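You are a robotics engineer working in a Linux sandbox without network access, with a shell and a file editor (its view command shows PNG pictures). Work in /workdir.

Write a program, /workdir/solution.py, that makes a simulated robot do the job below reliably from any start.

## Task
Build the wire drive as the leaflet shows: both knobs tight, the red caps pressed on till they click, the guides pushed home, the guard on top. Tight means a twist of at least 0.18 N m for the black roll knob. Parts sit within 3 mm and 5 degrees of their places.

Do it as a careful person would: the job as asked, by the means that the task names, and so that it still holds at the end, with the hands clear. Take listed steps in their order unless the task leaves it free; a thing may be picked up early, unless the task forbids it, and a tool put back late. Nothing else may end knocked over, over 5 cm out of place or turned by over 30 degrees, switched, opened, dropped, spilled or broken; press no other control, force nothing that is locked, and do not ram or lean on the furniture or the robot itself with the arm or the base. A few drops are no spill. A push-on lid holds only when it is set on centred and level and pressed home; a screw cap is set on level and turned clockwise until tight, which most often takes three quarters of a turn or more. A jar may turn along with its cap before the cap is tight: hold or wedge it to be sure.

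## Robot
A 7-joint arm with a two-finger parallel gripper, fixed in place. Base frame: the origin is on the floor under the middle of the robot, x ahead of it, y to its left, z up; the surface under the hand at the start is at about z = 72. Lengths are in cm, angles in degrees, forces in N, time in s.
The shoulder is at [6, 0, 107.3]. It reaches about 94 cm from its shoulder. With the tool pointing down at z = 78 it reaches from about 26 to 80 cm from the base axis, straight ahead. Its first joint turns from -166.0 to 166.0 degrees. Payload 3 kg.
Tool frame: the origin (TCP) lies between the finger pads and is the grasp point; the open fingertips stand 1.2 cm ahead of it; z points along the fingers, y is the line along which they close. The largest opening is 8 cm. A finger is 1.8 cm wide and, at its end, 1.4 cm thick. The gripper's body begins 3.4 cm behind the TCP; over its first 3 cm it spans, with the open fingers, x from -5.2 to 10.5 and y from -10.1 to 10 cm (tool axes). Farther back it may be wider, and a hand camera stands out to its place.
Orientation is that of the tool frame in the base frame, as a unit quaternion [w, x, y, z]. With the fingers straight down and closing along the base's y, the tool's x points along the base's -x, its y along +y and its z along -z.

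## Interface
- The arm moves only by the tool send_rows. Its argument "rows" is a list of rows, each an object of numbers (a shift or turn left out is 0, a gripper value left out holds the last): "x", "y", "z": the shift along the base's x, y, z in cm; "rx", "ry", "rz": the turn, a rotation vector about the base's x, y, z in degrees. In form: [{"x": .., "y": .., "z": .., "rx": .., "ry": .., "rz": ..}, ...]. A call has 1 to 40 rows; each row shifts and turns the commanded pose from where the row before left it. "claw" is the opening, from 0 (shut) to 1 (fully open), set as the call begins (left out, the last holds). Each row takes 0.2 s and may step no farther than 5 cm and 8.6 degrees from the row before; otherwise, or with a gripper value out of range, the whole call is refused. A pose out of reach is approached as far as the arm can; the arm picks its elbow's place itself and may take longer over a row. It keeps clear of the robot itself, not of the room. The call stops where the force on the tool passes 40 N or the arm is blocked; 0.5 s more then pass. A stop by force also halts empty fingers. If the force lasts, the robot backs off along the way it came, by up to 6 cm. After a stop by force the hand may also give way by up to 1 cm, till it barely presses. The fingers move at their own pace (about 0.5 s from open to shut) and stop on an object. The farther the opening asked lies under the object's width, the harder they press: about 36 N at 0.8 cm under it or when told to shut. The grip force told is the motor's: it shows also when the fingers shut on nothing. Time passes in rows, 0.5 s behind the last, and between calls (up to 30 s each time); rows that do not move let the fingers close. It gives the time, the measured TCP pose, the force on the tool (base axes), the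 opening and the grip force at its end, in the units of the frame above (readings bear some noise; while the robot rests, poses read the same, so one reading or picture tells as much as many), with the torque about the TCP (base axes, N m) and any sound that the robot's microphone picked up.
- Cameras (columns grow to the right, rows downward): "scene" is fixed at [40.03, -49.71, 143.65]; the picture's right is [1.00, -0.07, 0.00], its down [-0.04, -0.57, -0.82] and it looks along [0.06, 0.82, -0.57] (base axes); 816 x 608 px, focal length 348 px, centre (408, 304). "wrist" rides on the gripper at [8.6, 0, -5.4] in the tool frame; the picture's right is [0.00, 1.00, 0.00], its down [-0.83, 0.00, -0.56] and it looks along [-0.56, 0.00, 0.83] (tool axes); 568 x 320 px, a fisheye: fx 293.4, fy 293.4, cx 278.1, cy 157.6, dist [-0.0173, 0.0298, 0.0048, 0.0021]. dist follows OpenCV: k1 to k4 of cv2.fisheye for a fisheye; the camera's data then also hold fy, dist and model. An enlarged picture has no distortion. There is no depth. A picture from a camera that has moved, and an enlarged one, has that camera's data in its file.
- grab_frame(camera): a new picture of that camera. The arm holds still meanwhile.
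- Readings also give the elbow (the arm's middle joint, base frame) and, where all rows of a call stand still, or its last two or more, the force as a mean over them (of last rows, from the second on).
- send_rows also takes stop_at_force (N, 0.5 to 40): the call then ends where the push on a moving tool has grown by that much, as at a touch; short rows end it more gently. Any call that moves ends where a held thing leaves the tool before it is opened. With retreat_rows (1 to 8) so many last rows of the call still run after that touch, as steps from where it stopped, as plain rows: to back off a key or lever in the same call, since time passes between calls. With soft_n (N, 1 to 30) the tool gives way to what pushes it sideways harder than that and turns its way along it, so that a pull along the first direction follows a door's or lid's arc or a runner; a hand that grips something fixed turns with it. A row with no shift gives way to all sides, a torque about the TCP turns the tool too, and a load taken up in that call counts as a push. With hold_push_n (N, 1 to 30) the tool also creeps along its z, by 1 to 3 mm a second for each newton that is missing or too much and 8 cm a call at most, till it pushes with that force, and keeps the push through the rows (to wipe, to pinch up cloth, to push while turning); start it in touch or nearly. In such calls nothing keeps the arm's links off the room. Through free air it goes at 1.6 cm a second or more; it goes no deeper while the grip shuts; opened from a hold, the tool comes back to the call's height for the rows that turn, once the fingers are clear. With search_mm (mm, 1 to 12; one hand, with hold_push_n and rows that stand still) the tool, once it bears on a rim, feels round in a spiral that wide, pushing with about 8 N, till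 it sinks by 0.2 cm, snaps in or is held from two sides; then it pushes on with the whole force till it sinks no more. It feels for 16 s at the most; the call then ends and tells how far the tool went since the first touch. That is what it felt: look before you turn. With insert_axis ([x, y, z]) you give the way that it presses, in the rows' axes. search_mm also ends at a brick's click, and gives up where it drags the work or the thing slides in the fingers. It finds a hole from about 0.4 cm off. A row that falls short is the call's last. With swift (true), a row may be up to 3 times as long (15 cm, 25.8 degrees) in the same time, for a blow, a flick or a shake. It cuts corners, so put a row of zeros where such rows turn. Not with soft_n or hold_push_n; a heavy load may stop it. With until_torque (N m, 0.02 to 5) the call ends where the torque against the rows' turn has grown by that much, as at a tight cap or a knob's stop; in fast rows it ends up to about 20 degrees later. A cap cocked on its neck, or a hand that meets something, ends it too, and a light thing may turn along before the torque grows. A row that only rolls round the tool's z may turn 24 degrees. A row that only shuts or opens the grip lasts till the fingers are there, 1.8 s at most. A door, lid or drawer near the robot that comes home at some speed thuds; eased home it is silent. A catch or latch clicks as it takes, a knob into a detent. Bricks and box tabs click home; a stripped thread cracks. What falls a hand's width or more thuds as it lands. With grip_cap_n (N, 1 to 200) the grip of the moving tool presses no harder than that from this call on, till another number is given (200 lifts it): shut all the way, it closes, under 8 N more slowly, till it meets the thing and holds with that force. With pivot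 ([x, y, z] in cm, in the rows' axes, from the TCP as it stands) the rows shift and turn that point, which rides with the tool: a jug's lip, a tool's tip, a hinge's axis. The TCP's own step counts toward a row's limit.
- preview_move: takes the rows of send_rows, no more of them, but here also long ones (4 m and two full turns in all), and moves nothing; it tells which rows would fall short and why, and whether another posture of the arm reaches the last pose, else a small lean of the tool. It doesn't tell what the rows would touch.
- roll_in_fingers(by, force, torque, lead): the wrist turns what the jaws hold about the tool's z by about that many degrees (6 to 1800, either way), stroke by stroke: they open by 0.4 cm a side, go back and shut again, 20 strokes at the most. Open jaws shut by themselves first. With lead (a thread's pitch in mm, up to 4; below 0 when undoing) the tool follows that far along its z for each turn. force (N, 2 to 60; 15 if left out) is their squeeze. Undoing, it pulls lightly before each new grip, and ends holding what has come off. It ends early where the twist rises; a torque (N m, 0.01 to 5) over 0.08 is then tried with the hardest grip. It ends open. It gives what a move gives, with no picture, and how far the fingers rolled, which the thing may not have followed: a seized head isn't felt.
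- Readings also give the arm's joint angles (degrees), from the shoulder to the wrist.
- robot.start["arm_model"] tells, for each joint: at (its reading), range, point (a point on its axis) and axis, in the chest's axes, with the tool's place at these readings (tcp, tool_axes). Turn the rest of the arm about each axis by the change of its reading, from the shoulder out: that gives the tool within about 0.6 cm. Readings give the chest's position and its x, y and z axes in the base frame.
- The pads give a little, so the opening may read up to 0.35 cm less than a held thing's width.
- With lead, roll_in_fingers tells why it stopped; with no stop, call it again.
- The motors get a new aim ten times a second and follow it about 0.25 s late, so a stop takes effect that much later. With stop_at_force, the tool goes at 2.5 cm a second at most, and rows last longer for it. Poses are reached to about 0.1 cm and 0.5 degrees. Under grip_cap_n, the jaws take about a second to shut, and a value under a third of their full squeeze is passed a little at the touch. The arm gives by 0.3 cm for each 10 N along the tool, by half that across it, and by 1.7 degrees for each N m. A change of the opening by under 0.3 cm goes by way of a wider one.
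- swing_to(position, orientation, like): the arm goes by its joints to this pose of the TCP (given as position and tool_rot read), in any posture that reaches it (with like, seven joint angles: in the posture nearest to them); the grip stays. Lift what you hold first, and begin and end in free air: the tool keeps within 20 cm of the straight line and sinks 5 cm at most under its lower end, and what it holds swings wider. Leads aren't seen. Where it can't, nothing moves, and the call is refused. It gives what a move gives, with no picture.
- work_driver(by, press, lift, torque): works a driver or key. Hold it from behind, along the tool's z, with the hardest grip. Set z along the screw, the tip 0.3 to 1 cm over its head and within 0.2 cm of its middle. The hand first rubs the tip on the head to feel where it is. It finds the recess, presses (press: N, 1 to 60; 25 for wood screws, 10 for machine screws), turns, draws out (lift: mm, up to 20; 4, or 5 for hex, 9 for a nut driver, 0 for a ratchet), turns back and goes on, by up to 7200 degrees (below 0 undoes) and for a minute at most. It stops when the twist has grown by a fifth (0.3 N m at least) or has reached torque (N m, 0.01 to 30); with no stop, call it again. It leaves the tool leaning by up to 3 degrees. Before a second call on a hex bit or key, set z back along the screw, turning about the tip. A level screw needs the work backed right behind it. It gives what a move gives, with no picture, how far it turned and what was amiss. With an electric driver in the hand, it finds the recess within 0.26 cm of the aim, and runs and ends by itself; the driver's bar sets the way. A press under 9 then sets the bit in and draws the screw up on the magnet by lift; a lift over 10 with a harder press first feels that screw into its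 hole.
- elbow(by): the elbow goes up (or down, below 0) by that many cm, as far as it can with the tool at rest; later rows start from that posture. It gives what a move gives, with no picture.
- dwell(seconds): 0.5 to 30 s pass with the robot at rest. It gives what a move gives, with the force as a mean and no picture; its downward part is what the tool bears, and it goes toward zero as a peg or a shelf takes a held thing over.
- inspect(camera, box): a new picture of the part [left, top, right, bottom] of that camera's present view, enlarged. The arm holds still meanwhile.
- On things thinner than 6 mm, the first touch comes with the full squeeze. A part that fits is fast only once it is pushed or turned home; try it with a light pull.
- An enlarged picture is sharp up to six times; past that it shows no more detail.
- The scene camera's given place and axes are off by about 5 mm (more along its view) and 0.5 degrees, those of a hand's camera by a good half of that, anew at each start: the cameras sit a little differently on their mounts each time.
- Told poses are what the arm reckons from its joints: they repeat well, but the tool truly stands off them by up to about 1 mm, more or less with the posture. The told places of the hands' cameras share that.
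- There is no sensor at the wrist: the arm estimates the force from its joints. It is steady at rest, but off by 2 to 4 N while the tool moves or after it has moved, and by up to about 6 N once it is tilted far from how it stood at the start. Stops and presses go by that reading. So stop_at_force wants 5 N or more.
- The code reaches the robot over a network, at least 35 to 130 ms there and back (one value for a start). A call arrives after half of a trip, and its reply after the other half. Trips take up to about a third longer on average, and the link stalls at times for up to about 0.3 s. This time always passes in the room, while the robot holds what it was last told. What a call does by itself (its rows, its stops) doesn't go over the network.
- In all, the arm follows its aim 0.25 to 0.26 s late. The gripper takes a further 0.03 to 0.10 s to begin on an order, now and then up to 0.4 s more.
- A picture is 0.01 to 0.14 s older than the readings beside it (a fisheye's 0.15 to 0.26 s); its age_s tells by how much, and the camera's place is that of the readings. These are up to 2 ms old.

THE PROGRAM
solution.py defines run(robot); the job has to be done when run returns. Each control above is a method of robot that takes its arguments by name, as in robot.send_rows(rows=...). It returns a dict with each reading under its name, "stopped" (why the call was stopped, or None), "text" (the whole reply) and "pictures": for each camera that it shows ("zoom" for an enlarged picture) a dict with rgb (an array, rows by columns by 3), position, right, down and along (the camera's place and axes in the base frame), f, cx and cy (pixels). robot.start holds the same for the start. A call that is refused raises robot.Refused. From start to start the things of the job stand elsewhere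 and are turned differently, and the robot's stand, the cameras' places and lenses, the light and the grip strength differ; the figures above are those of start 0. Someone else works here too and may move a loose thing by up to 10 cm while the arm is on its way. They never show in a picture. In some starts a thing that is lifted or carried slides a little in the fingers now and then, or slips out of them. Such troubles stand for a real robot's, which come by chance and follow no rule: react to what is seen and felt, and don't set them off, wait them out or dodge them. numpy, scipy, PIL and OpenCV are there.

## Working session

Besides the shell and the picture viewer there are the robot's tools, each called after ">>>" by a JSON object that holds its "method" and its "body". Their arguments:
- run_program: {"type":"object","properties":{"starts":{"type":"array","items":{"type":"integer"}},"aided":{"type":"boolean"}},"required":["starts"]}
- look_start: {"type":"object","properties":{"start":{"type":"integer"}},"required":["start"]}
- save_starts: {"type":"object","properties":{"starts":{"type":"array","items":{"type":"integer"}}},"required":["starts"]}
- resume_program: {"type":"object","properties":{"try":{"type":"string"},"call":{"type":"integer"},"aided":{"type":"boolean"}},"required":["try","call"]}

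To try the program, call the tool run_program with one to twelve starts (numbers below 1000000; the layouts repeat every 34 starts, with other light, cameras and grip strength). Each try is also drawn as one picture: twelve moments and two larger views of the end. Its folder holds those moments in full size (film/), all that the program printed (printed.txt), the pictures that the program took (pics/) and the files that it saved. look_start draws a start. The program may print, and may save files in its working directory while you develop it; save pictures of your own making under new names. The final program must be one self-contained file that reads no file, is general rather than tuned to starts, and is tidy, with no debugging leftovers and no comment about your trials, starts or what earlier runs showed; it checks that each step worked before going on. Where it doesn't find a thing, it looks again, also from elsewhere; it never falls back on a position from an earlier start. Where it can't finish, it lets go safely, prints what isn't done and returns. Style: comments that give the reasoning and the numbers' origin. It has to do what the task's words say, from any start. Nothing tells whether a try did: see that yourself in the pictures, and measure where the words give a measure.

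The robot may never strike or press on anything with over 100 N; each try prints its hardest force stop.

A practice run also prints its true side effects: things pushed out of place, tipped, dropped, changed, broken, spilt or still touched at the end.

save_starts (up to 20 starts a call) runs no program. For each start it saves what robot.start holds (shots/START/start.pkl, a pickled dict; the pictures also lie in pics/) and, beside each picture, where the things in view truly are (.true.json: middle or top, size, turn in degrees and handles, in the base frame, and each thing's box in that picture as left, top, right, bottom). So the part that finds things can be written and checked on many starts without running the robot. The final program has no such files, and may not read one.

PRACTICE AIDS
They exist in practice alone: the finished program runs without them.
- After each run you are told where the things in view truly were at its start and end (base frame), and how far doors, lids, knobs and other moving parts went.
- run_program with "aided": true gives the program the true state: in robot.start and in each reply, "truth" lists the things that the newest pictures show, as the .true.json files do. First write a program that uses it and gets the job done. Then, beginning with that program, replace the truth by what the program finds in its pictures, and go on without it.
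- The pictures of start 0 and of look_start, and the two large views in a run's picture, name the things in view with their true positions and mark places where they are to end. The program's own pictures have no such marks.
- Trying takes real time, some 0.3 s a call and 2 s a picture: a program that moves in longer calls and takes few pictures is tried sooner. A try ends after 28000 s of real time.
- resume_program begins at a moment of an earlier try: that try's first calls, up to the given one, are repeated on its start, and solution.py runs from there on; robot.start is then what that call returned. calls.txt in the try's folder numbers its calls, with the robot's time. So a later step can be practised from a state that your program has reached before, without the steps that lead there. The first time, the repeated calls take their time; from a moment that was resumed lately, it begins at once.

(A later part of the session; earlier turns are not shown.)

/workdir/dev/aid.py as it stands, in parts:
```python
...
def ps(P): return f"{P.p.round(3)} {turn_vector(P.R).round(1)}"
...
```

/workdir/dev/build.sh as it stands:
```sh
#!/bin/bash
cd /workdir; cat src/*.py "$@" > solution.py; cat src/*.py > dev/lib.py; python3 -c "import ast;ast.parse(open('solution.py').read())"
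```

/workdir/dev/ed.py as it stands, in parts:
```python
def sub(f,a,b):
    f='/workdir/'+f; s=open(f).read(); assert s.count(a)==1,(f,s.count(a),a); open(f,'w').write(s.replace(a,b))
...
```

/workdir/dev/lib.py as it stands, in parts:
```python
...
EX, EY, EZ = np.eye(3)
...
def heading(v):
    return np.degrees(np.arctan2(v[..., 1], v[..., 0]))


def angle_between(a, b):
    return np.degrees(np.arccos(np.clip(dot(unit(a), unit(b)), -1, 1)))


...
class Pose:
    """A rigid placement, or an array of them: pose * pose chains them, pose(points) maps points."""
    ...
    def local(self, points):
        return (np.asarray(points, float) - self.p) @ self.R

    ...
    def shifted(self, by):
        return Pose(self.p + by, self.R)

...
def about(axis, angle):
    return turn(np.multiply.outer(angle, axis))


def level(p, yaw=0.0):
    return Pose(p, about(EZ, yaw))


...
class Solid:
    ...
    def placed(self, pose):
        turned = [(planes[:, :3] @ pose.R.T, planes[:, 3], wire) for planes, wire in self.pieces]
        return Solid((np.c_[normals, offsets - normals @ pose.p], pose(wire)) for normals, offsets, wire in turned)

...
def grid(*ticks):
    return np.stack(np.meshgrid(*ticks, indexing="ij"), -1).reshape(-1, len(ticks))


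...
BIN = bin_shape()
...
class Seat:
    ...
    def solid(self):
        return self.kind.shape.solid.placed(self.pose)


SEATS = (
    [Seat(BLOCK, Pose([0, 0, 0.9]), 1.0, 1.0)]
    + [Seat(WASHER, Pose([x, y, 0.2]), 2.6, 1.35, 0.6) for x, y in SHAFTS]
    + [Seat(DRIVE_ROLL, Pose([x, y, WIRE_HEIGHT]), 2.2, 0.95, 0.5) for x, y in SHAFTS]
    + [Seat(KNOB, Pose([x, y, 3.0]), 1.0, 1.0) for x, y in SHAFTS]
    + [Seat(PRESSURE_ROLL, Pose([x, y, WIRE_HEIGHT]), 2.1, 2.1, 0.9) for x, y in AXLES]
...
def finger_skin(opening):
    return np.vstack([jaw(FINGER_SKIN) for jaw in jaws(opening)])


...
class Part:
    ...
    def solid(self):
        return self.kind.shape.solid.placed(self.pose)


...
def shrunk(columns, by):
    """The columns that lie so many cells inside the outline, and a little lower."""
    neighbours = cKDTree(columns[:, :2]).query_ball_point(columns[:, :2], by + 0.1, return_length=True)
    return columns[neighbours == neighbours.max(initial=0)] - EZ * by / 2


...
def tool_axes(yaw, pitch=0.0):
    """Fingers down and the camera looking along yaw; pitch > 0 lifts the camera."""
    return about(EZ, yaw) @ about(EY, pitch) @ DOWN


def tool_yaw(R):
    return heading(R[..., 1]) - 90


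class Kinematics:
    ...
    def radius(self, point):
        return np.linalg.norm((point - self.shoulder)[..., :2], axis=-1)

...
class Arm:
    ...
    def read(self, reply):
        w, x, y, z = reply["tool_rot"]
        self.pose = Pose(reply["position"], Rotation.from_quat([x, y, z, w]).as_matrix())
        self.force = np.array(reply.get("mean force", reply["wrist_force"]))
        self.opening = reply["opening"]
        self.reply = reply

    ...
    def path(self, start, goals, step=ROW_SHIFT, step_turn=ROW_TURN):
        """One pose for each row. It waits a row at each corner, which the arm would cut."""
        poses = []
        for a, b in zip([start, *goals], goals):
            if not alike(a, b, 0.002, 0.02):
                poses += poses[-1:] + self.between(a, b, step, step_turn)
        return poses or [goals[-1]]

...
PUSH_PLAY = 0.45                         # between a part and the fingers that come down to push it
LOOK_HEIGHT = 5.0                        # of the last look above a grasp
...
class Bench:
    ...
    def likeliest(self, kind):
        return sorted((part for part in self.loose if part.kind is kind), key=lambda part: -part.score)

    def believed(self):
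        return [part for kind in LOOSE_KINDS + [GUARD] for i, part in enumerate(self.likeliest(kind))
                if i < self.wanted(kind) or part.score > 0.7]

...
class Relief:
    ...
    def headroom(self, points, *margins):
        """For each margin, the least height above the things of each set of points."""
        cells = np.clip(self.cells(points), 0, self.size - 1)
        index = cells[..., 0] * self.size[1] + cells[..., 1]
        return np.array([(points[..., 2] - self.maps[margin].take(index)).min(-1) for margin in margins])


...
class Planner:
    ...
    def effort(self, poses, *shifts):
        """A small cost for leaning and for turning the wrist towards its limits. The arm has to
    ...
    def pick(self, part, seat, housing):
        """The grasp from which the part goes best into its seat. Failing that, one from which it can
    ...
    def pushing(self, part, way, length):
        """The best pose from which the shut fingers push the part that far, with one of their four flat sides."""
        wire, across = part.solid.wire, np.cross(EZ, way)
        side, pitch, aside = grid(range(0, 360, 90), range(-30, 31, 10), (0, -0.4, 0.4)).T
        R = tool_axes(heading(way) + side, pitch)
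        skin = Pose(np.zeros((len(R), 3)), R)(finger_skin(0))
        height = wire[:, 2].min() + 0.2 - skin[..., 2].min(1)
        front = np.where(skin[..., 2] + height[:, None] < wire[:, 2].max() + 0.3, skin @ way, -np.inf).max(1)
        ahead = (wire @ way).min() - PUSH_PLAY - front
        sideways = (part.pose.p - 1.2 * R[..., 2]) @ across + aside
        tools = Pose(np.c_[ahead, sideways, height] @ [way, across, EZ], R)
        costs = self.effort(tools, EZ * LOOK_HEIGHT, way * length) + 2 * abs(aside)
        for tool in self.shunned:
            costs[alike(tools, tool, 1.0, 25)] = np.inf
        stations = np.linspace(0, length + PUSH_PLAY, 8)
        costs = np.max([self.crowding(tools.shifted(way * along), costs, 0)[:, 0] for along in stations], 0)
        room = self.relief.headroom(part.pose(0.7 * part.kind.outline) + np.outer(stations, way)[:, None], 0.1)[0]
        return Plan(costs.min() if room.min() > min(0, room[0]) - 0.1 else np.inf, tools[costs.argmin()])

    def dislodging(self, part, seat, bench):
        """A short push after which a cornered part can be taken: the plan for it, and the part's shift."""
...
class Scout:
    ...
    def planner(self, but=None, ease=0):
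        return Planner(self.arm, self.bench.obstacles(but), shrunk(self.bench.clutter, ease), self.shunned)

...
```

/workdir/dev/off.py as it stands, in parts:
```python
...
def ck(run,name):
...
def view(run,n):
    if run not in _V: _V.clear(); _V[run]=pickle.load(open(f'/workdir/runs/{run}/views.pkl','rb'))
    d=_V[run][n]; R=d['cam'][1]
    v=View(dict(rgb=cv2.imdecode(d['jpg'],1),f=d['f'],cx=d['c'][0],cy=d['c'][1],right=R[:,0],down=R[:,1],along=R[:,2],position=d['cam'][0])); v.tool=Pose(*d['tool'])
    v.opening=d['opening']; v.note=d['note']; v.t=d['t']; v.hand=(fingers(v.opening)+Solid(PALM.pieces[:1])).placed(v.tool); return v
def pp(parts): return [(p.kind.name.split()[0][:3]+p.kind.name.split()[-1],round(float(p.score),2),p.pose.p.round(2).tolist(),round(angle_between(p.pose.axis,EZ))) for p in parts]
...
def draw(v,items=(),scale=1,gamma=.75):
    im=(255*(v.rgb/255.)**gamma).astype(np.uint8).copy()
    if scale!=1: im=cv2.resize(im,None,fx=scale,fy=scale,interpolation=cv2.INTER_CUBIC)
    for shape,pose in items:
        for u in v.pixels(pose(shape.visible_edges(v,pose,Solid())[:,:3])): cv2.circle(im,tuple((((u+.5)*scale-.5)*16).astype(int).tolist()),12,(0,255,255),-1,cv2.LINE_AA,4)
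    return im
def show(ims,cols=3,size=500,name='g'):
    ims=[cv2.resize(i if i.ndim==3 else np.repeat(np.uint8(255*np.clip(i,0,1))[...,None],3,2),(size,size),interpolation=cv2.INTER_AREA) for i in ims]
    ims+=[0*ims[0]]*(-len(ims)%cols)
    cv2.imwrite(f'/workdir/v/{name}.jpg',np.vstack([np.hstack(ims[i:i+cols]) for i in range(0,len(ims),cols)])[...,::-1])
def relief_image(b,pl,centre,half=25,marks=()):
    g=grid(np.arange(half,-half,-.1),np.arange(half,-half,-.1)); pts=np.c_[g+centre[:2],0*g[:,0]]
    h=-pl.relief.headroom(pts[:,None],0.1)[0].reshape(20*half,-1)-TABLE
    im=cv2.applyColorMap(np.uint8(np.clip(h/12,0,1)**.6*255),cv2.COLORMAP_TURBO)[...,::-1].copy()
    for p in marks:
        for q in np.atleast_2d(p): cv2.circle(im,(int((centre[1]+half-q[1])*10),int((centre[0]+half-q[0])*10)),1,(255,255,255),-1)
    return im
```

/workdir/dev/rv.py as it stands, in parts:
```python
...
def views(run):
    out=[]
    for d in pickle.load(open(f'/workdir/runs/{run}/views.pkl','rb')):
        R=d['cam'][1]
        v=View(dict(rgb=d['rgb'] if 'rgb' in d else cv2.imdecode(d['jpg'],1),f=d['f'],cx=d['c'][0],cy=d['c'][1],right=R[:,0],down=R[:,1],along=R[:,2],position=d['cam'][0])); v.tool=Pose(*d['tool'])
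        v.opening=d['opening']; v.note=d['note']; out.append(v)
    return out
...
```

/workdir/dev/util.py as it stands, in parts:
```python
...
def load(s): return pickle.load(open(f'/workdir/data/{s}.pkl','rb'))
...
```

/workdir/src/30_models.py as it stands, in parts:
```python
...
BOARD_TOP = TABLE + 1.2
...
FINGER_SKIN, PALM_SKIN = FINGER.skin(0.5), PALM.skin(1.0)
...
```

```bash
cd /workdir && export OMP_NUM_THREADS=1 OPENBLAS_NUM_THREADS=1 && dev/build.sh dev/aid.py && cat > /tmp/t1.py <<'E'
import sys; sys.path.insert(0,'/workdir/dev')
from off import *
print(shrunk(np.zeros((0,3)),0).shape, shrunk(np.zeros((0,3)),3).shape)
b=ck('028_start237','10_806')
print(pp(b.bench.believed()))
b.bench.bin=BIN.solid.placed(level([78.6,-6.4,72],-45))
seat=SEATS[10]; print(seat.kind.name)
part=[p for p in b.bench.likeliest(seat.kind) if np.linalg.norm(p.pose.p-[73.27,16.12,72.64])<2][0]
print(ps(part.pose), b.bench.table.local(part.pose.p), b.bench.table.yaw, b.arm.joints.radius(part.pose.p))
t=time.time(); pl=b.planner(part); print(pl.pick(part,seat,b.bench.housing).cost, time.time()-t)
t=time.time(); push,shift=pl.dislodging(part,seat,b.bench); print(push.cost,shift,time.time()-t)
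if push:
    print(ps(push.tool), angle_between(push.tool.axis,-EZ), tool_yaw(push.tool.R))
    sk=push.tool(finger_skin(0))
    show([relief_image(b,pl,part.pose.p,15,[sk[sk[:,2]<75],part.pose(part.kind.outline),part.pose(part.kind.outline)+shift])],1,700)
E
python3 /tmp/t1.py
```

```text
(0, 3) (0, 3)
[('redcap', 0.82, [73.37, 16.06, 72.64], 0), ('whiguide', 0.9, [34.7, 52.15, 73.95], 90), ('braguide', 0.74, [56.77, 6.05, 73.95], 90), ('ambguard', 0.75, [64.98, 13.89, 75.06], 2)]
red axle cap
[73.367 16.063 72.637] [ 0. -0.  0.] [27.084 14.446  0.637] -45.00000000000002 69.23325217258284
inf 1.12595796585083
inf None 2.9009153842926025
```

```bash
cd /workdir && export OMP_NUM_THREADS=1 OPENBLAS_NUM_THREADS=1 && cat > /tmp/t2.py <<'E'
exec(open('/tmp/t1.py').read().split("t=time.time(); push")[0])
im=relief_image(b,pl,part.pose.p,15,[part.pose(part.kind.outline)])
vs=pickle.load(open('/workdir/runs/028_start237/views.pkl','rb'))
ns=[i for i,d in enumerate(vs) if 775<d['t']<830]; print(ns)
show([im]+[draw(view('028_start237',n)) for n in ns[:5]],3,480)
for length in (2.5,5,8):
    print(length,[round(float(pl.pushing(part,w,length).cost),1) for w in about(EZ, b.bench.table.yaw + np.arange(0, 360, 22.5)) @ EX])
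E
python3 /tmp/t2.py
```

```text
(0, 3) (0, 3)
[('redcap', 0.82, [73.37, 16.06, 72.64], 0), ('whiguide', 0.9, [34.7, 52.15, 73.95], 90), ('braguide', 0.74, [56.77, 6.05, 73.95], 90), ('ambguard', 0.75, [64.98, 13.89, 75.06], 2)]
red axle cap
[73.367 16.063 72.637] [ 0. -0.  0.] [27.084 14.446  0.637] -45.00000000000002 69.23325217258284
inf 1.1010656356811523
[88, 89, 90, 91, 92, 93, 94]
2.5 [inf, inf, inf, inf, inf, inf, inf, inf, inf, inf, inf, inf, inf, inf, inf, inf]
5 [inf, inf, inf, inf, inf, inf, inf, inf, inf, inf, inf, inf, inf, inf, inf, inf]
8 [inf, inf, inf, inf, inf, inf, inf, inf, inf, inf, inf, inf, inf, inf, inf, inf]
```

View /workdir/v/g.jpg

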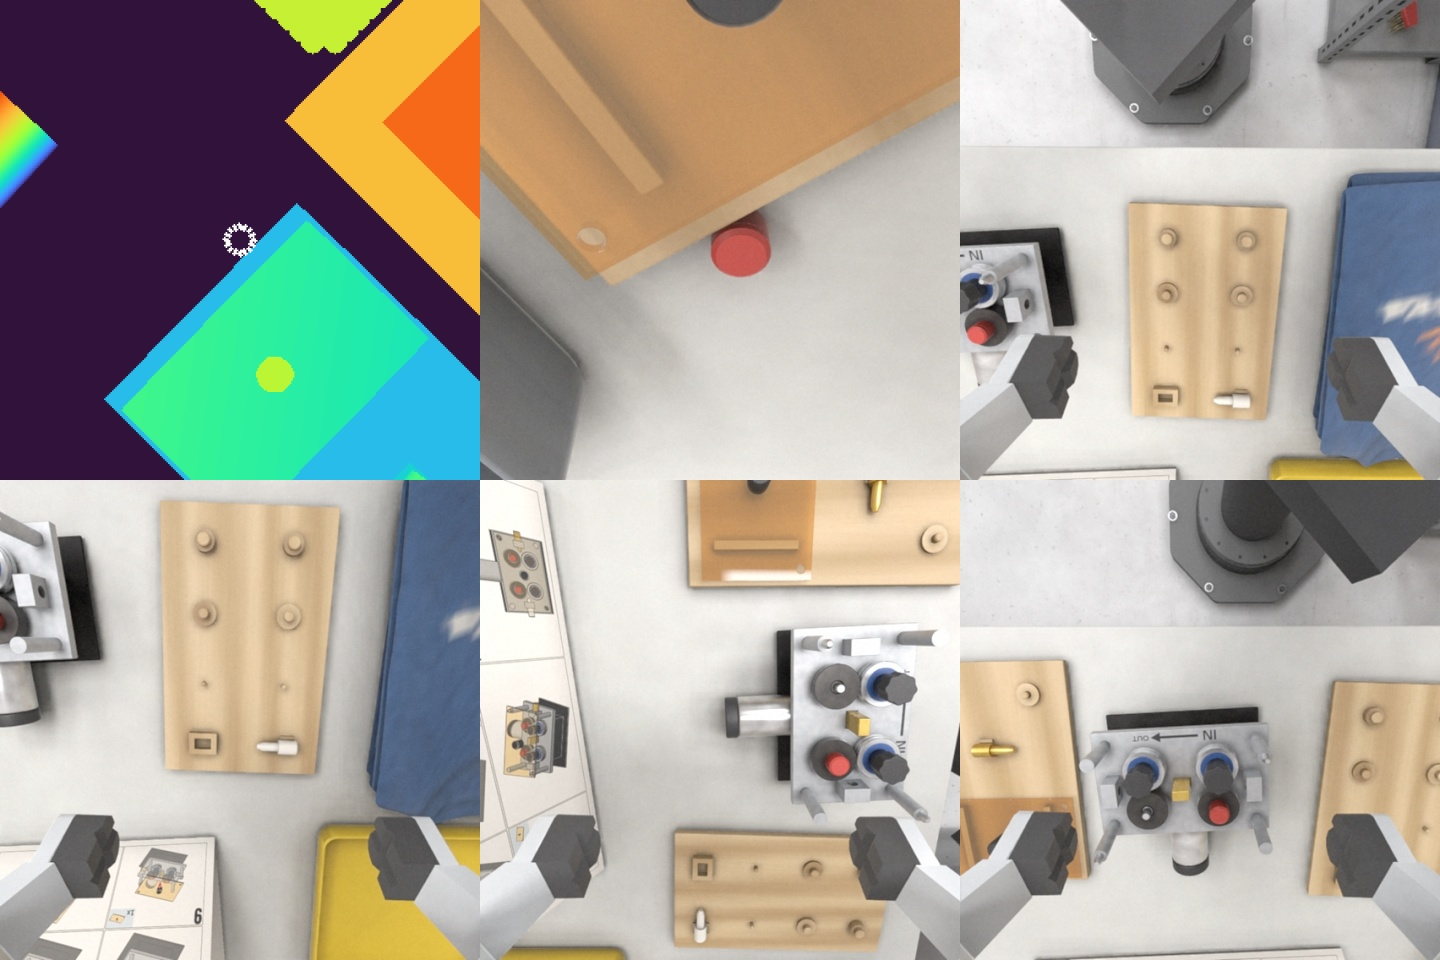

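```bash
cd /workdir && export OMP_NUM_THREADS=1 OPENBLAS_NUM_THREADS=1 && grep -n "PALM\b\|PALM =\|PALM_SKIN =\|def fingers\|def finger_skin\|BIN =\|BIN_\|CAP =\|BOARD_TOP =" src/*.py | head -30; sed -n '/^def fingers/,/^PALM_SKIN/p' src/30_models.py; sed -n '/^PALM = /,+12p' src/30_models.py; sed -n '/^BIN = /,+6p' src/30_models.py; grep -n "def tool_axes" -A8 src/*.py; cat > /tmp/t3.py <<'E'
exec(open('/tmp/t1.py').read().split("t=time.time(); push")[0])
self=pl; way=-b.bench.table.R[:,0]; length=5
print(part.kind.half_height, part.kind.width, BOARD_TOP, b.bench.table.local(b.bench.bin.wire).round(1))
wire, across = part.solid.wire, np.cross(EZ, way)
side, pitch, aside = grid(range(0, 360, 90), range(-30, 31, 15), (0, -0.4, -0.8)).T
R = tool_axes(heading(way) + side, pitch)
skin = Pose(np.zeros((len(R), 3)), R)(finger_skin(0))
height = wire[:, 2].min() + 0.2 - skin[..., 2].min(1)
front = np.where(skin[..., 2] + height[:, None] < wire[:, 2].max() + 0.3, skin @ way, -np.inf).max(1)
ahead = (wire @ way).min() - PUSH_PLAY - front
sideways = (part.pose.p - 1.2 * R[..., 2]) @ across + aside
tools = Pose(np.c_[ahead, sideways, height] @ [way, across, EZ], R)
e=self.effort(tools, EZ * LOOK_HEIGHT, way * length)
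f=self.relief.headroom(tools(finger_skin(0)),0.1)[0]; p=self.relief.headroom(tools(PALM_SKIN),0.3)[0]
for r in zip(side,pitch,aside,e,f,p): print(np.round(r,2))
stations = np.linspace(0, length + PUSH_PLAY, 8)
print(self.relief.headroom(part.pose(0.7 * part.kind.outline) + np.outer(stations, way)[:, None], 0.1)[0])
E
python3 /tmp/t3.py
```

```text
src/30_models.py:8:BOARD_TOP = TABLE + 1.2
src/30_models.py:84:BIN = bin_shape()
src/30_models.py:149:CAP = Kind("red axle cap", "red", Shape(
src/30_models.py:210:PALM = (convex(np.vstack([grid((-1.75, 1.75), (-9.6, 9.6), [-3.4]), grid((-2.05, 2.05), (-10.2, 10.2), [-4.6]),
src/30_models.py:218:FINGER_SKIN, PALM_SKIN = FINGER.skin(0.5), PALM.skin(1.0)
src/30_models.py:225:def fingers(opening):
src/30_models.py:229:def finger_skin(opening):
src/40_survey.py:8:BIN_OFFSET = 47.0       # and to the bin
src/50_arm.py:161:        return (fingers(self.opening) + Solid(PALM.pieces[:1])).placed(self.pose)
src/55_plan.py:371:        lowest = [tools(points)[..., 2].min(1) for points in (hold.solid.wire, finger_skin(0), PALM.wire)]
src/60_look.py:120:        laundry, c = find_shape(BIN, table * Pose(EX * BIN_OFFSET), 7, range(-12, 13, 2), views[4:], play=0.01)
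def fingers(opening):
    return union(FINGER.placed(jaw) for jaw in jaws(opening))


def finger_skin(opening):
    return np.vstack([jaw(FINGER_SKIN) for jaw in jaws(opening)])
PALM = (convex(np.vstack([grid((-1.75, 1.75), (-9.6, 9.6), [-3.4]), grid((-2.05, 2.05), (-10.2, 10.2), [-4.6]),
                          grid((-2.5, 2.5), (-10.2, 10.2), [-6.4]), grid((-3.1, 3.1), (-10.2, 10.2), [-10.6])]), 0.6)
        + box((-5.2, -2.9), (-1.6, 1.6), (-7.8, -4.3), 1.0)
        + convex(np.vstack([grid([x], (-1.5, 1.5), [z]) for x, z in CAMERA_OUTLINE]), 1.0)
        + box((3.0, 9.5), (-1.5, 1.5), (-12, -7.5), 2.0)        # its stalk
        + cylinder(5.5, -24, -10.6))


FINGER_SKIN, PALM_SKIN = FINGER.skin(0.5), PALM.skin(1.0)


def jaws(opening):
    return [level([0, side * opening / 2, 0], 90 - side * 90) for side in (-1, 1)]
BIN = bin_shape()
HOUSING = housing_shape()
ROLL_BOARD = board_shape(
    [peg(x, -10, 0.75, 0.6, 1.4) + peg(x, -3.5, 0.6, 0.5, 1.4) + cylinder(0.3, 0, 0.8, x, 3.5) for x in (-4.2, 4.2)]
    + [box((2.7, 5.7), (8.8, 11.2), (0, 1.0)), rails(-5.1, 10.1)])
GUARD_BOARD = board_shape(
    [peg(x, -10, 0.5, 0.4, 1.1) for x in (-4.5, 4.5)] + [rails(1.1, -4)]
src/50_arm.py:12:def tool_axes(yaw, pitch=0.0):
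src/50_arm.py-13-    """Fingers down and the camera looking along yaw; pitch > 0 lifts the camera."""
src/50_arm.py-14-    return about(EZ, yaw) @ about(EY, pitch) @ DOWN
src/50_arm.py-15-
src/50_arm.py-16-
src/50_arm.py-17-def tool_yaw(R):
src/50_arm.py-18-    return heading(R[..., 1]) - 90
src/50_arm.py-19-
src/50_arm.py-20-
(0, 3) (0, 3)
[('redcap', 0.82, [73.37, 16.06, 72.64], 0), ('whiguide', 0.9, [34.7, 52.15, 73.95], 90), ('braguide', 0.74, [56.77, 6.05, 73.95], 90), ('ambguard', 0.75, [64.98, 13.89, 75.06], 2)]
red axle cap
[73.367 16.063 72.637] [ 0. -0.  0.] [27.084 14.446  0.637] -45.00000000000002 69.23325217258284
inf 1.1098129749298096
0.69 1.8 73.2 [[ 34.5 -13.1   0. ]
 [ 34.5 -13.1   6. ]
 [ 34.5  17.7   0. ]
 [ 34.5  17.7   6. ]
 [ 58.9 -13.1   0. ]
 [ 58.9 -13.1   6. ]
 [ 58.9  17.7   0. ]
 [ 58.9  17.7   6. ]
 [ 34.5  15.7   0. ]
 [ 34.5  13.8   0. ]
 [ 34.5  11.9   0. ]
 [ 34.5  10.    0. ]
 [ 34.5   8.    0. ]
 [ 34.5   6.1   0. ]
 [ 34.5   4.2   0. ]
 [ 34.5   2.3   0. ]
 [ 34.5   0.3   0. ]
 [ 34.5  -1.6   0. ]
 [ 34.5  -3.5   0. ]
 [ 34.5  -5.4   0. ]
 [ 34.5  -7.4   0. ]
 [ 34.5  -9.3   0. ]
 [ 34.5 -11.2   0. ]
 [ 57.   17.7   0. ]
 [ 55.1  17.7   0. ]
 [ 53.2  17.7   0. ]
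 [ 51.4  17.7   0. ]
 [ 49.5  17.7   0. ]
 [ 47.6  17.7   0. ]
 [ 45.7  17.7   0. ]
 [ 43.9  17.7   0. ]
 [ 42.   17.7   0. ]
 [ 40.1  17.7   0. ]
 [ 38.2  17.7   0. ]
 [ 36.3  17.7   0. ]
 [ 57.  -13.1   0. ]
 [ 55.1 -13.1   0. ]
 [ 53.2 -13.1   0. ]
 [ 51.4 -13.1   0. ]
 [ 49.5 -13.1   0. ]
 [ 47.6 -13.1   0. ]
 [ 45.7 -13.1   0. ]
 [ 43.9 -13.1   0. ]
 [ 42.  -13.1   0. ]
 [ 40.1 -13.1   0. ]
 [ 38.2 -13.1   0. ]
 [ 36.3 -13.1   0. ]
 [ 58.9  15.7   0. ]
 [ 58.9  13.8   0. ]
 [ 58.9  11.9   0. ]
 [ 58.9  10.    0. ]
 [ 58.9   8.    0. ]
 [ 58.9   6.1   0. ]
 [ 58.9   4.2   0. ]
 [ 58.9   2.3   0. ]
 [ 58.9   0.3   0. ]
 [ 58.9  -1.6   0. ]
 [ 58.9  -3.5   0. ]
 [ 58.9  -5.4   0. ]
 [ 58.9  -7.4   0. ]
 [ 58.9  -9.3   0. ]
 [ 58.9 -11.2   0. ]
 [ 58.9 -13.1   4.5]
 [ 58.9 -13.1   3. ]
 [ 58.9 -13.1   1.5]
 [ 34.5 -13.1   4.5]
 [ 34.5 -13.1   3. ]
 [ 34.5 -13.1   1.5]
 [ 57.  -13.1   6. ]
 [ 55.1 -13.1   6. ]
 [ 53.2 -13.1   6. ]
 [ 51.4 -13.1   6. ]
 [ 49.5 -13.1   6. ]
 [ 47.6 -13.1   6. ]
 [ 45.7 -13.1   6. ]
 [ 43.9 -13.1   6. ]
 [ 42.  -13.1   6. ]
 [ 40.1 -13.1   6. ]
 [ 38.2 -13.1   6. ]
 [ 36.3 -13.1   6. ]
 [ 58.9  17.7   1.5]
 [ 58.9  17.7   3. ]
 [ 58.9  17.7   4.5]
 [ 58.9 -11.2   6. ]
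 [ 58.9  -9.3   6. ]
 [ 58.9  -7.4   6. ]
 [ 58.9  -5.4   6. ]
 [ 58.9  -3.5   6. ]
 [ 58.9  -1.6   6. ]
 [ 58.9   0.3   6. ]
 [ 58.9   2.3   6. ]
 [ 58.9   4.2   6. ]
 [ 58.9   6.1   6. ]
 [ 58.9   8.    6. ]
 [ 58.9  10.    6. ]
 [ 58.9  11.9   6. ]
 [ 58.9  13.8   6. ]
 [ 58.9  15.7   6. ]
 [ 34.5  17.7   4.5]
 [ 34.5  17.7   3. ]
 [ 34.5  17.7   1.5]
 [ 34.5  15.7   6. ]
 [ 34.5  13.8   6. ]
 [ 34.5  11.9   6. ]
 [ 34.5  10.    6. ]
 [ 34.5   8.    6. ]
 [ 34.5   6.1   6. ]
 [ 34.5   4.2   6. ]
 [ 34.5   2.3   6. ]
 [ 34.5   0.3   6. ]
 [ 34.5  -1.6   6. ]
 [ 34.5  -3.5   6. ]
 [ 34.5  -5.4   6. ]
 [ 34.5  -7.4   6. ]
 [ 34.5  -9.3   6. ]
 [ 34.5 -11.2   6. ]
 [ 36.3  17.7   6. ]
 [ 38.2  17.7   6. ]
 [ 40.1  17.7   6. ]
 [ 42.   17.7   6. ]
 [ 43.9  17.7   6. ]
 [ 45.7  17.7   6. ]
 [ 47.6  17.7   6. ]
 [ 49.5  17.7   6. ]
 [ 51.4  17.7   6. ]
 [ 53.2  17.7   6. ]
 [ 55.1  17.7   6. ]
 [ 57.   17.7   6. ]
 [ 38.7  -8.7   6. ]
 [ 38.7  -8.7   8. ]
 [ 38.7  13.3   6. ]
 [ 38.7  13.3   8. ]
 [ 54.7  -8.7   6. ]
 [ 54.7  -8.7   8. ]
 [ 54.7  13.3   6. ]
 [ 54.7  13.3   8. ]
 [ 38.7  11.4   6. ]
 [ 38.7   9.6   6. ]
 [ 38.7   7.8   6. ]
 [ 38.7   5.9   6. ]
 [ 38.7   4.1   6. ]
 [ 38.7   2.3   6. ]
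 [ 38.7   0.4   6. ]
 [ 38.7  -1.4   6. ]
 [ 38.7  -3.2   6. ]
 [ 38.7  -5.1   6. ]
 [ 38.7  -6.9   6. ]
 [ 52.9  13.3   6. ]
 [ 51.1  13.3   6. ]
 [ 49.3  13.3   6. ]
 [ 47.6  13.3   6. ]
 [ 45.8  13.3   6. ]
 [ 44.   13.3   6. ]
 [ 42.2  13.3   6. ]
 [ 40.4  13.3   6. ]
 [ 52.9  -8.7   6. ]
 [ 51.1  -8.7   6. ]
 [ 49.3  -8.7   6. ]
 [ 47.6  -8.7   6. ]
 [ 45.8  -8.7   6. ]
 [ 44.   -8.7   6. ]
 [ 42.2  -8.7   6. ]
 [ 40.4  -8.7   6. ]
 [ 54.7  11.4   6. ]
 [ 54.7   9.6   6. ]
 [ 54.7   7.8   6. ]
 [ 54.7   5.9   6. ]
 [ 54.7   4.1   6. ]
 [ 54.7   2.3   6. ]
 [ 54.7   0.4   6. ]
 [ 54.7  -1.4   6. ]
 [ 54.7  -3.2   6. ]
 [ 54.7  -5.1   6. ]
 [ 54.7  -6.9   6. ]
 [ 54.7  -8.7   7. ]
 [ 38.7  -8.7   7. ]
 [ 52.9  -8.7   8. ]
 [ 51.1  -8.7   8. ]
 [ 49.3  -8.7   8. ]
 [ 47.6  -8.7   8. ]
 [ 45.8  -8.7   8. ]
 [ 44.   -8.7   8. ]
 [ 42.2  -8.7   8. ]
 [ 40.4  -8.7   8. ]
 [ 54.7  13.3   7. ]
 [ 54.7  -6.9   8. ]
 [ 54.7  -5.1   8. ]
 [ 54.7  -3.2   8. ]
 [ 54.7  -1.4   8. ]
 [ 54.7   0.4   8. ]
 [ 54.7   2.3   8. ]
 [ 54.7   4.1   8. ]
 [ 54.7   5.9   8. ]
 [ 54.7   7.8   8. ]
 [ 54.7   9.6   8. ]
 [ 54.7  11.4   8. ]
 [ 38.7  13.3   7. ]
 [ 38.7  11.4   8. ]
 [ 38.7   9.6   8. ]
 [ 38.7   7.8   8. ]
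 [ 38.7   5.9   8. ]
 [ 38.7   4.1   8. ]
 [ 38.7   2.3   8. ]
 [ 38.7   0.4   8. ]
 [ 38.7  -1.4   8. ]
 [ 38.7  -3.2   8. ]
 [ 38.7  -5.1   8. ]
 [ 38.7  -6.9   8. ]
 [ 40.4  13.3   8. ]
 [ 42.2  13.3   8. ]
 [ 44.   13.3   8. ]
 [ 45.8  13.3   8. ]
 [ 47.6  13.3   8. ]
 [ 49.3  13.3   8. ]
 [ 51.1  13.3   8. ]
 [ 52.9  13.3   8. ]]
[  0.   -30.     0.     1.25  -1.    -7.11]
[  0.   -30.    -0.4    1.25  -1.    -7.11]
[  0.   -30.    -0.8    1.25   0.2   -5.11]
[  0.   -15.     0.     0.61  -1.    -4.24]
[  0.   -15.    -0.4    0.61  -1.    -4.24]
[  0.   -15.    -0.8    0.61   0.2   -2.24]
[ 0.    0.    0.    0.17 -1.   -1.75]
[ 0.    0.   -0.4   0.17 -1.   -1.75]
[ 0.    0.   -0.8   0.17  0.2   0.25]
[ 0.  15.   0.   1.  -1.   2.1]
[ 0.   15.   -0.4   0.86 -1.    2.09]
[ 0.   15.   -0.8   0.55  0.2   2.1 ]
[ 0.   30.    0.     inf -1.    1.42]
[ 0.   30.   -0.4    inf -1.    1.42]
[ 0.   30.   -0.8    inf  0.2   1.42]
[ 90.   -30.     0.      inf   0.2   -2.03]
[ 90.   -30.    -0.4     inf   0.2   -1.66]
[ 90.   -30.    -0.8     inf   0.2   -1.66]
[ 90.   -15.     0.      inf  -0.54  -1.58]
[ 90.   -15.    -0.4     inf   0.2   -1.58]
[ 90.   -15.    -0.8     inf   0.2   -1.47]
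[90.   0.   0.   inf -1.  -3.2]
[90.   0.  -0.4  inf  0.2 -3.2]
[90.   0.  -0.8  inf  0.2 -3.2]
[90.   15.    0.     inf -1.   -3.58]
[90.   15.   -0.4    inf  0.2  -3.58]
[90.   15.   -0.8    inf  0.2  -3.58]
[90.   30.    0.     inf -0.69 -4.24]
[90.   30.   -0.4    inf -0.07 -4.24]
[90.   30.   -0.8    inf  0.2  -4.24]
[180.   -30.     0.      inf  -1.    -0.31]
[180.   -30.    -0.4     inf  -1.    -0.31]
[180.   -30.    -0.8     inf   0.2   -0.24]
[180.   -15.     0.     1.13  -1.     2.1 ]
[180.   -15.    -0.4    0.99  -1.     2.09]
[180.   -15.    -0.8    0.69   0.2    2.1 ]
[180.     0.     0.     0.23  -1.    -0.3 ]
[180.     0.    -0.4    0.23  -1.    -0.3 ]
[180.     0.    -0.8    0.23   0.2   -0.3 ]
[180.    15.     0.     0.61  -1.    -1.6 ]
[180.    15.    -0.4    0.61  -1.    -1.6 ]
[180.    15.    -0.8    0.61   0.2   -1.6 ]
[180.    30.     0.     1.24  -1.    -3.19]
[180.    30.    -0.4    1.24  -1.    -3.19]
[180.    30.    -0.8    1.24   0.2   -3.19]
[270.   -30.     0.     1.13  -0.69  -4.24]
[270.   -30.    -0.4    1.13  -0.07  -4.24]
[270.   -30.    -0.8    1.13   0.2   -4.24]
[270.   -15.     0.     0.42  -1.    -3.58]
[270.   -15.    -0.4    0.42   0.2   -3.58]
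[270.   -15.    -0.8    0.42   0.2   -3.58]
[270.     0.     0.     0.03  -1.    -3.2 ]
[270.     0.    -0.4    0.03   0.2   -3.2 ]
[270.     0.    -0.8    0.03   0.2   -3.2 ]
[270.    15.     0.     0.45  -0.54  -1.58]
[270.    15.    -0.4    0.45   0.2   -1.58]
[270.    15.    -0.8    0.45   0.2   -1.47]
[270.    30.     0.      inf   0.2   -2.03]
[270.    30.    -0.4     inf   0.2   -1.66]
[270.    30.    -0.8     inf   0.2   -1.66]
[0.19 0.19 0.19 0.19 0.19 0.19 0.19 0.19]
```

```bash
cd /workdir && export OMP_NUM_THREADS=1 OPENBLAS_NUM_THREADS=1 && cat dev/ed.py && cat > /tmp/e.py <<'E'
from ed import *
sub('55_plan', '''        side, pitch, aside = grid(range(0, 360, 90), range(-30, 31, 10), (0, -0.4, 0.4)).T
''','''        side, pitch, aside = grid(range(0, 360, 90), range(-30, 31, 5), (0, -0.2, 0.2, -0.45, 0.45)).T
        aside = np.where(side % 180, aside, 2 * aside)      # side by side, the two fingers make a wider face
''')
E
PYTHONPATH=$PYTHONPATH:/workdir/dev python3 /tmp/e.py; dev/build.sh dev/aid.py; python3 /tmp/t1.py
```

```text
def sub(f,a,b):
    f='/workdir/'+f; s=open(f).read(); assert s.count(a)==1,(f,s.count(a),a); open(f,'w').write(s.replace(a,b))
def cut(f,a,z,b):
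    """replace from a up to (not including) z"""
    f='/workdir/'+f; s=open(f).read(); i=s.index(a); j=s.index(z,i+1) if z else len(s); open(f,'w').write(s[:i]+b+s[j:])
(0, 3) (0, 3)
[('redcap', 0.82, [73.37, 16.06, 72.64], 0), ('whiguide', 0.9, [34.7, 52.15, 73.95], 90), ('braguide', 0.74, [56.77, 6.05, 73.95], 90), ('ambguard', 0.75, [64.98, 13.89, 75.06], 2)]
red axle cap
[73.367 16.063 72.637] [ 0. -0.  0.] [27.084 14.446  0.637] -45.00000000000002 69.23325217258284
inf 1.0043840408325195
inf None 2.8788156509399414Traceback (most recent call last):
  File "/tmp/e.py", line 2, in <module>
    sub('55_plan', '''        side, pitch, aside = grid(range(0, 360, 90), range(-30, 31, 10), (0, -0.4, 0.4)).T
    ~~~^^^^^^^^^^^^^^^^^^^^^^^^^^^^^^^^^^^^^^^^^^^^^^^^^^^^^^^^^^^^^^^^^^^^^^^^^^^^^^^^^^^^^^^^^^^^^^^^^^^^^^^^^
    ''','''        side, pitch, aside = grid(range(0, 360, 90), range(-30, 31, 5), (0, -0.2, 0.2, -0.45, 0.45)).T
    ^^^^^^^^^^^^^^^^^^^^^^^^^^^^^^^^^^^^^^^^^^^^^^^^^^^^^^^^^^^^^^^^^^^^^^^^^^^^^^^^^^^^^^^^^^^^^^^^^^^^^^^^^^^^^
            aside = np.where(side % 180, aside, 2 * aside)      # side by side, the two fingers make a wider face
            ^^^^^^^^^^^^^^^^^^^^^^^^^^^^^^^^^^^^^^^^^^^^^^^^^^^^^^^^^^^^^^^^^^^^^^^^^^^^^^^^^^^^^^^^^^^^^^^^^^^^^
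    ''')
    ^^^^
  File "/workdir/dev/ed.py", line 2, in sub
    f='/workdir/'+f; s=open(f).read(); assert s.count(a)==1,(f,s.count(a),a); open(f,'w').write(s.replace(a,b))
                       ~~~~^^^
FileNotFoundError: [Errno 2] No such file or directory: '/workdir/55_plan'
```

```bash
cd /workdir && export OMP_NUM_THREADS=1 OPENBLAS_NUM_THREADS=1 && sed -i "s#'55_plan'#'src/55_plan.py'#" /tmp/e.py && PYTHONPATH=$PYTHONPATH:/workdir/dev python3 /tmp/e.py; dev/build.sh dev/aid.py; python3 /tmp/t1.py
```

```text
(0, 3) (0, 3)
[('redcap', 0.82, [73.37, 16.06, 72.64], 0), ('whiguide', 0.9, [34.7, 52.15, 73.95], 90), ('braguide', 0.74, [56.77, 6.05, 73.95], 90), ('ambguard', 0.75, [64.98, 13.89, 75.06], 2)]
red axle cap
[73.367 16.063 72.637] [ 0. -0.  0.] [27.084 14.446  0.637] -45.00000000000002 69.23325217258284
inf 1.0719363689422607
10.788426206857856 [ 3.536 -3.536  0.   ] 8.1778404712677
[72.412 18.291 73.399] [166.3 -68.9   0. ] 0.00011459347208369784 -225.00000000000006
```

```bash
cd /workdir && export OMP_NUM_THREADS=1 OPENBLAS_NUM_THREADS=1 && cat > /tmp/t4.py <<'E'
exec(open('/tmp/t1.py').read().split("t=time.time(); push")[0])
for length in (2.5,5,8):
  for a in np.arange(0,360,22.5):
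    way=about(EZ,b.bench.table.yaw+a)@EX
    push=pl.pushing(part,way,length)
    if push:
        moved=Part(part.kind,part.pose.shifted(way*length)); pk=pl.pick(moved,seat,b.bench.housing)
        print(length,a,round(push.cost,2),round(angle_between(push.tool.axis,-EZ)),round(tool_yaw(push.tool.R)),b.bench.table.local(push.tool.p),'pick',round(pk.cost,2), pk and (round(angle_between(pk.tool.axis,-EZ)),round(tool_yaw(pk.tool.R))))
E
python3 /tmp/t4.py
```

```text
(0, 3) (0, 3)
[('redcap', 0.82, [73.37, 16.06, 72.64], 0), ('whiguide', 0.9, [34.7, 52.15, 73.95], 90), ('braguide', 0.74, [56.77, 6.05, 73.95], 90), ('ambguard', 0.75, [64.98, 13.89, 75.06], 2)]
red axle cap
[73.367 16.063 72.637] [ 0. -0.  0.] [27.084 14.446  0.637] -45.00000000000002 69.23325217258284
inf 1.1353635787963867
2.5 0.0 2.63 0 -45 [24.834 15.346  1.399] pick inf Plan(cost=inf, tool=None, hold=None)
2.5 180.0 2.9 10 -45 [29.362 15.346  1.537] pick inf Plan(cost=inf, tool=None, hold=None)
5 0.0 3.37 0 -225 [24.834 15.346  1.399] pick 4.92 (20, -40)
5 180.0 3.37 0 -225 [29.334 15.346  1.399] pick 5.27 (5, 40)
8 180.0 3.37 0 -225 [29.334 15.346  1.399] pick 4.25 (0, 50)
```

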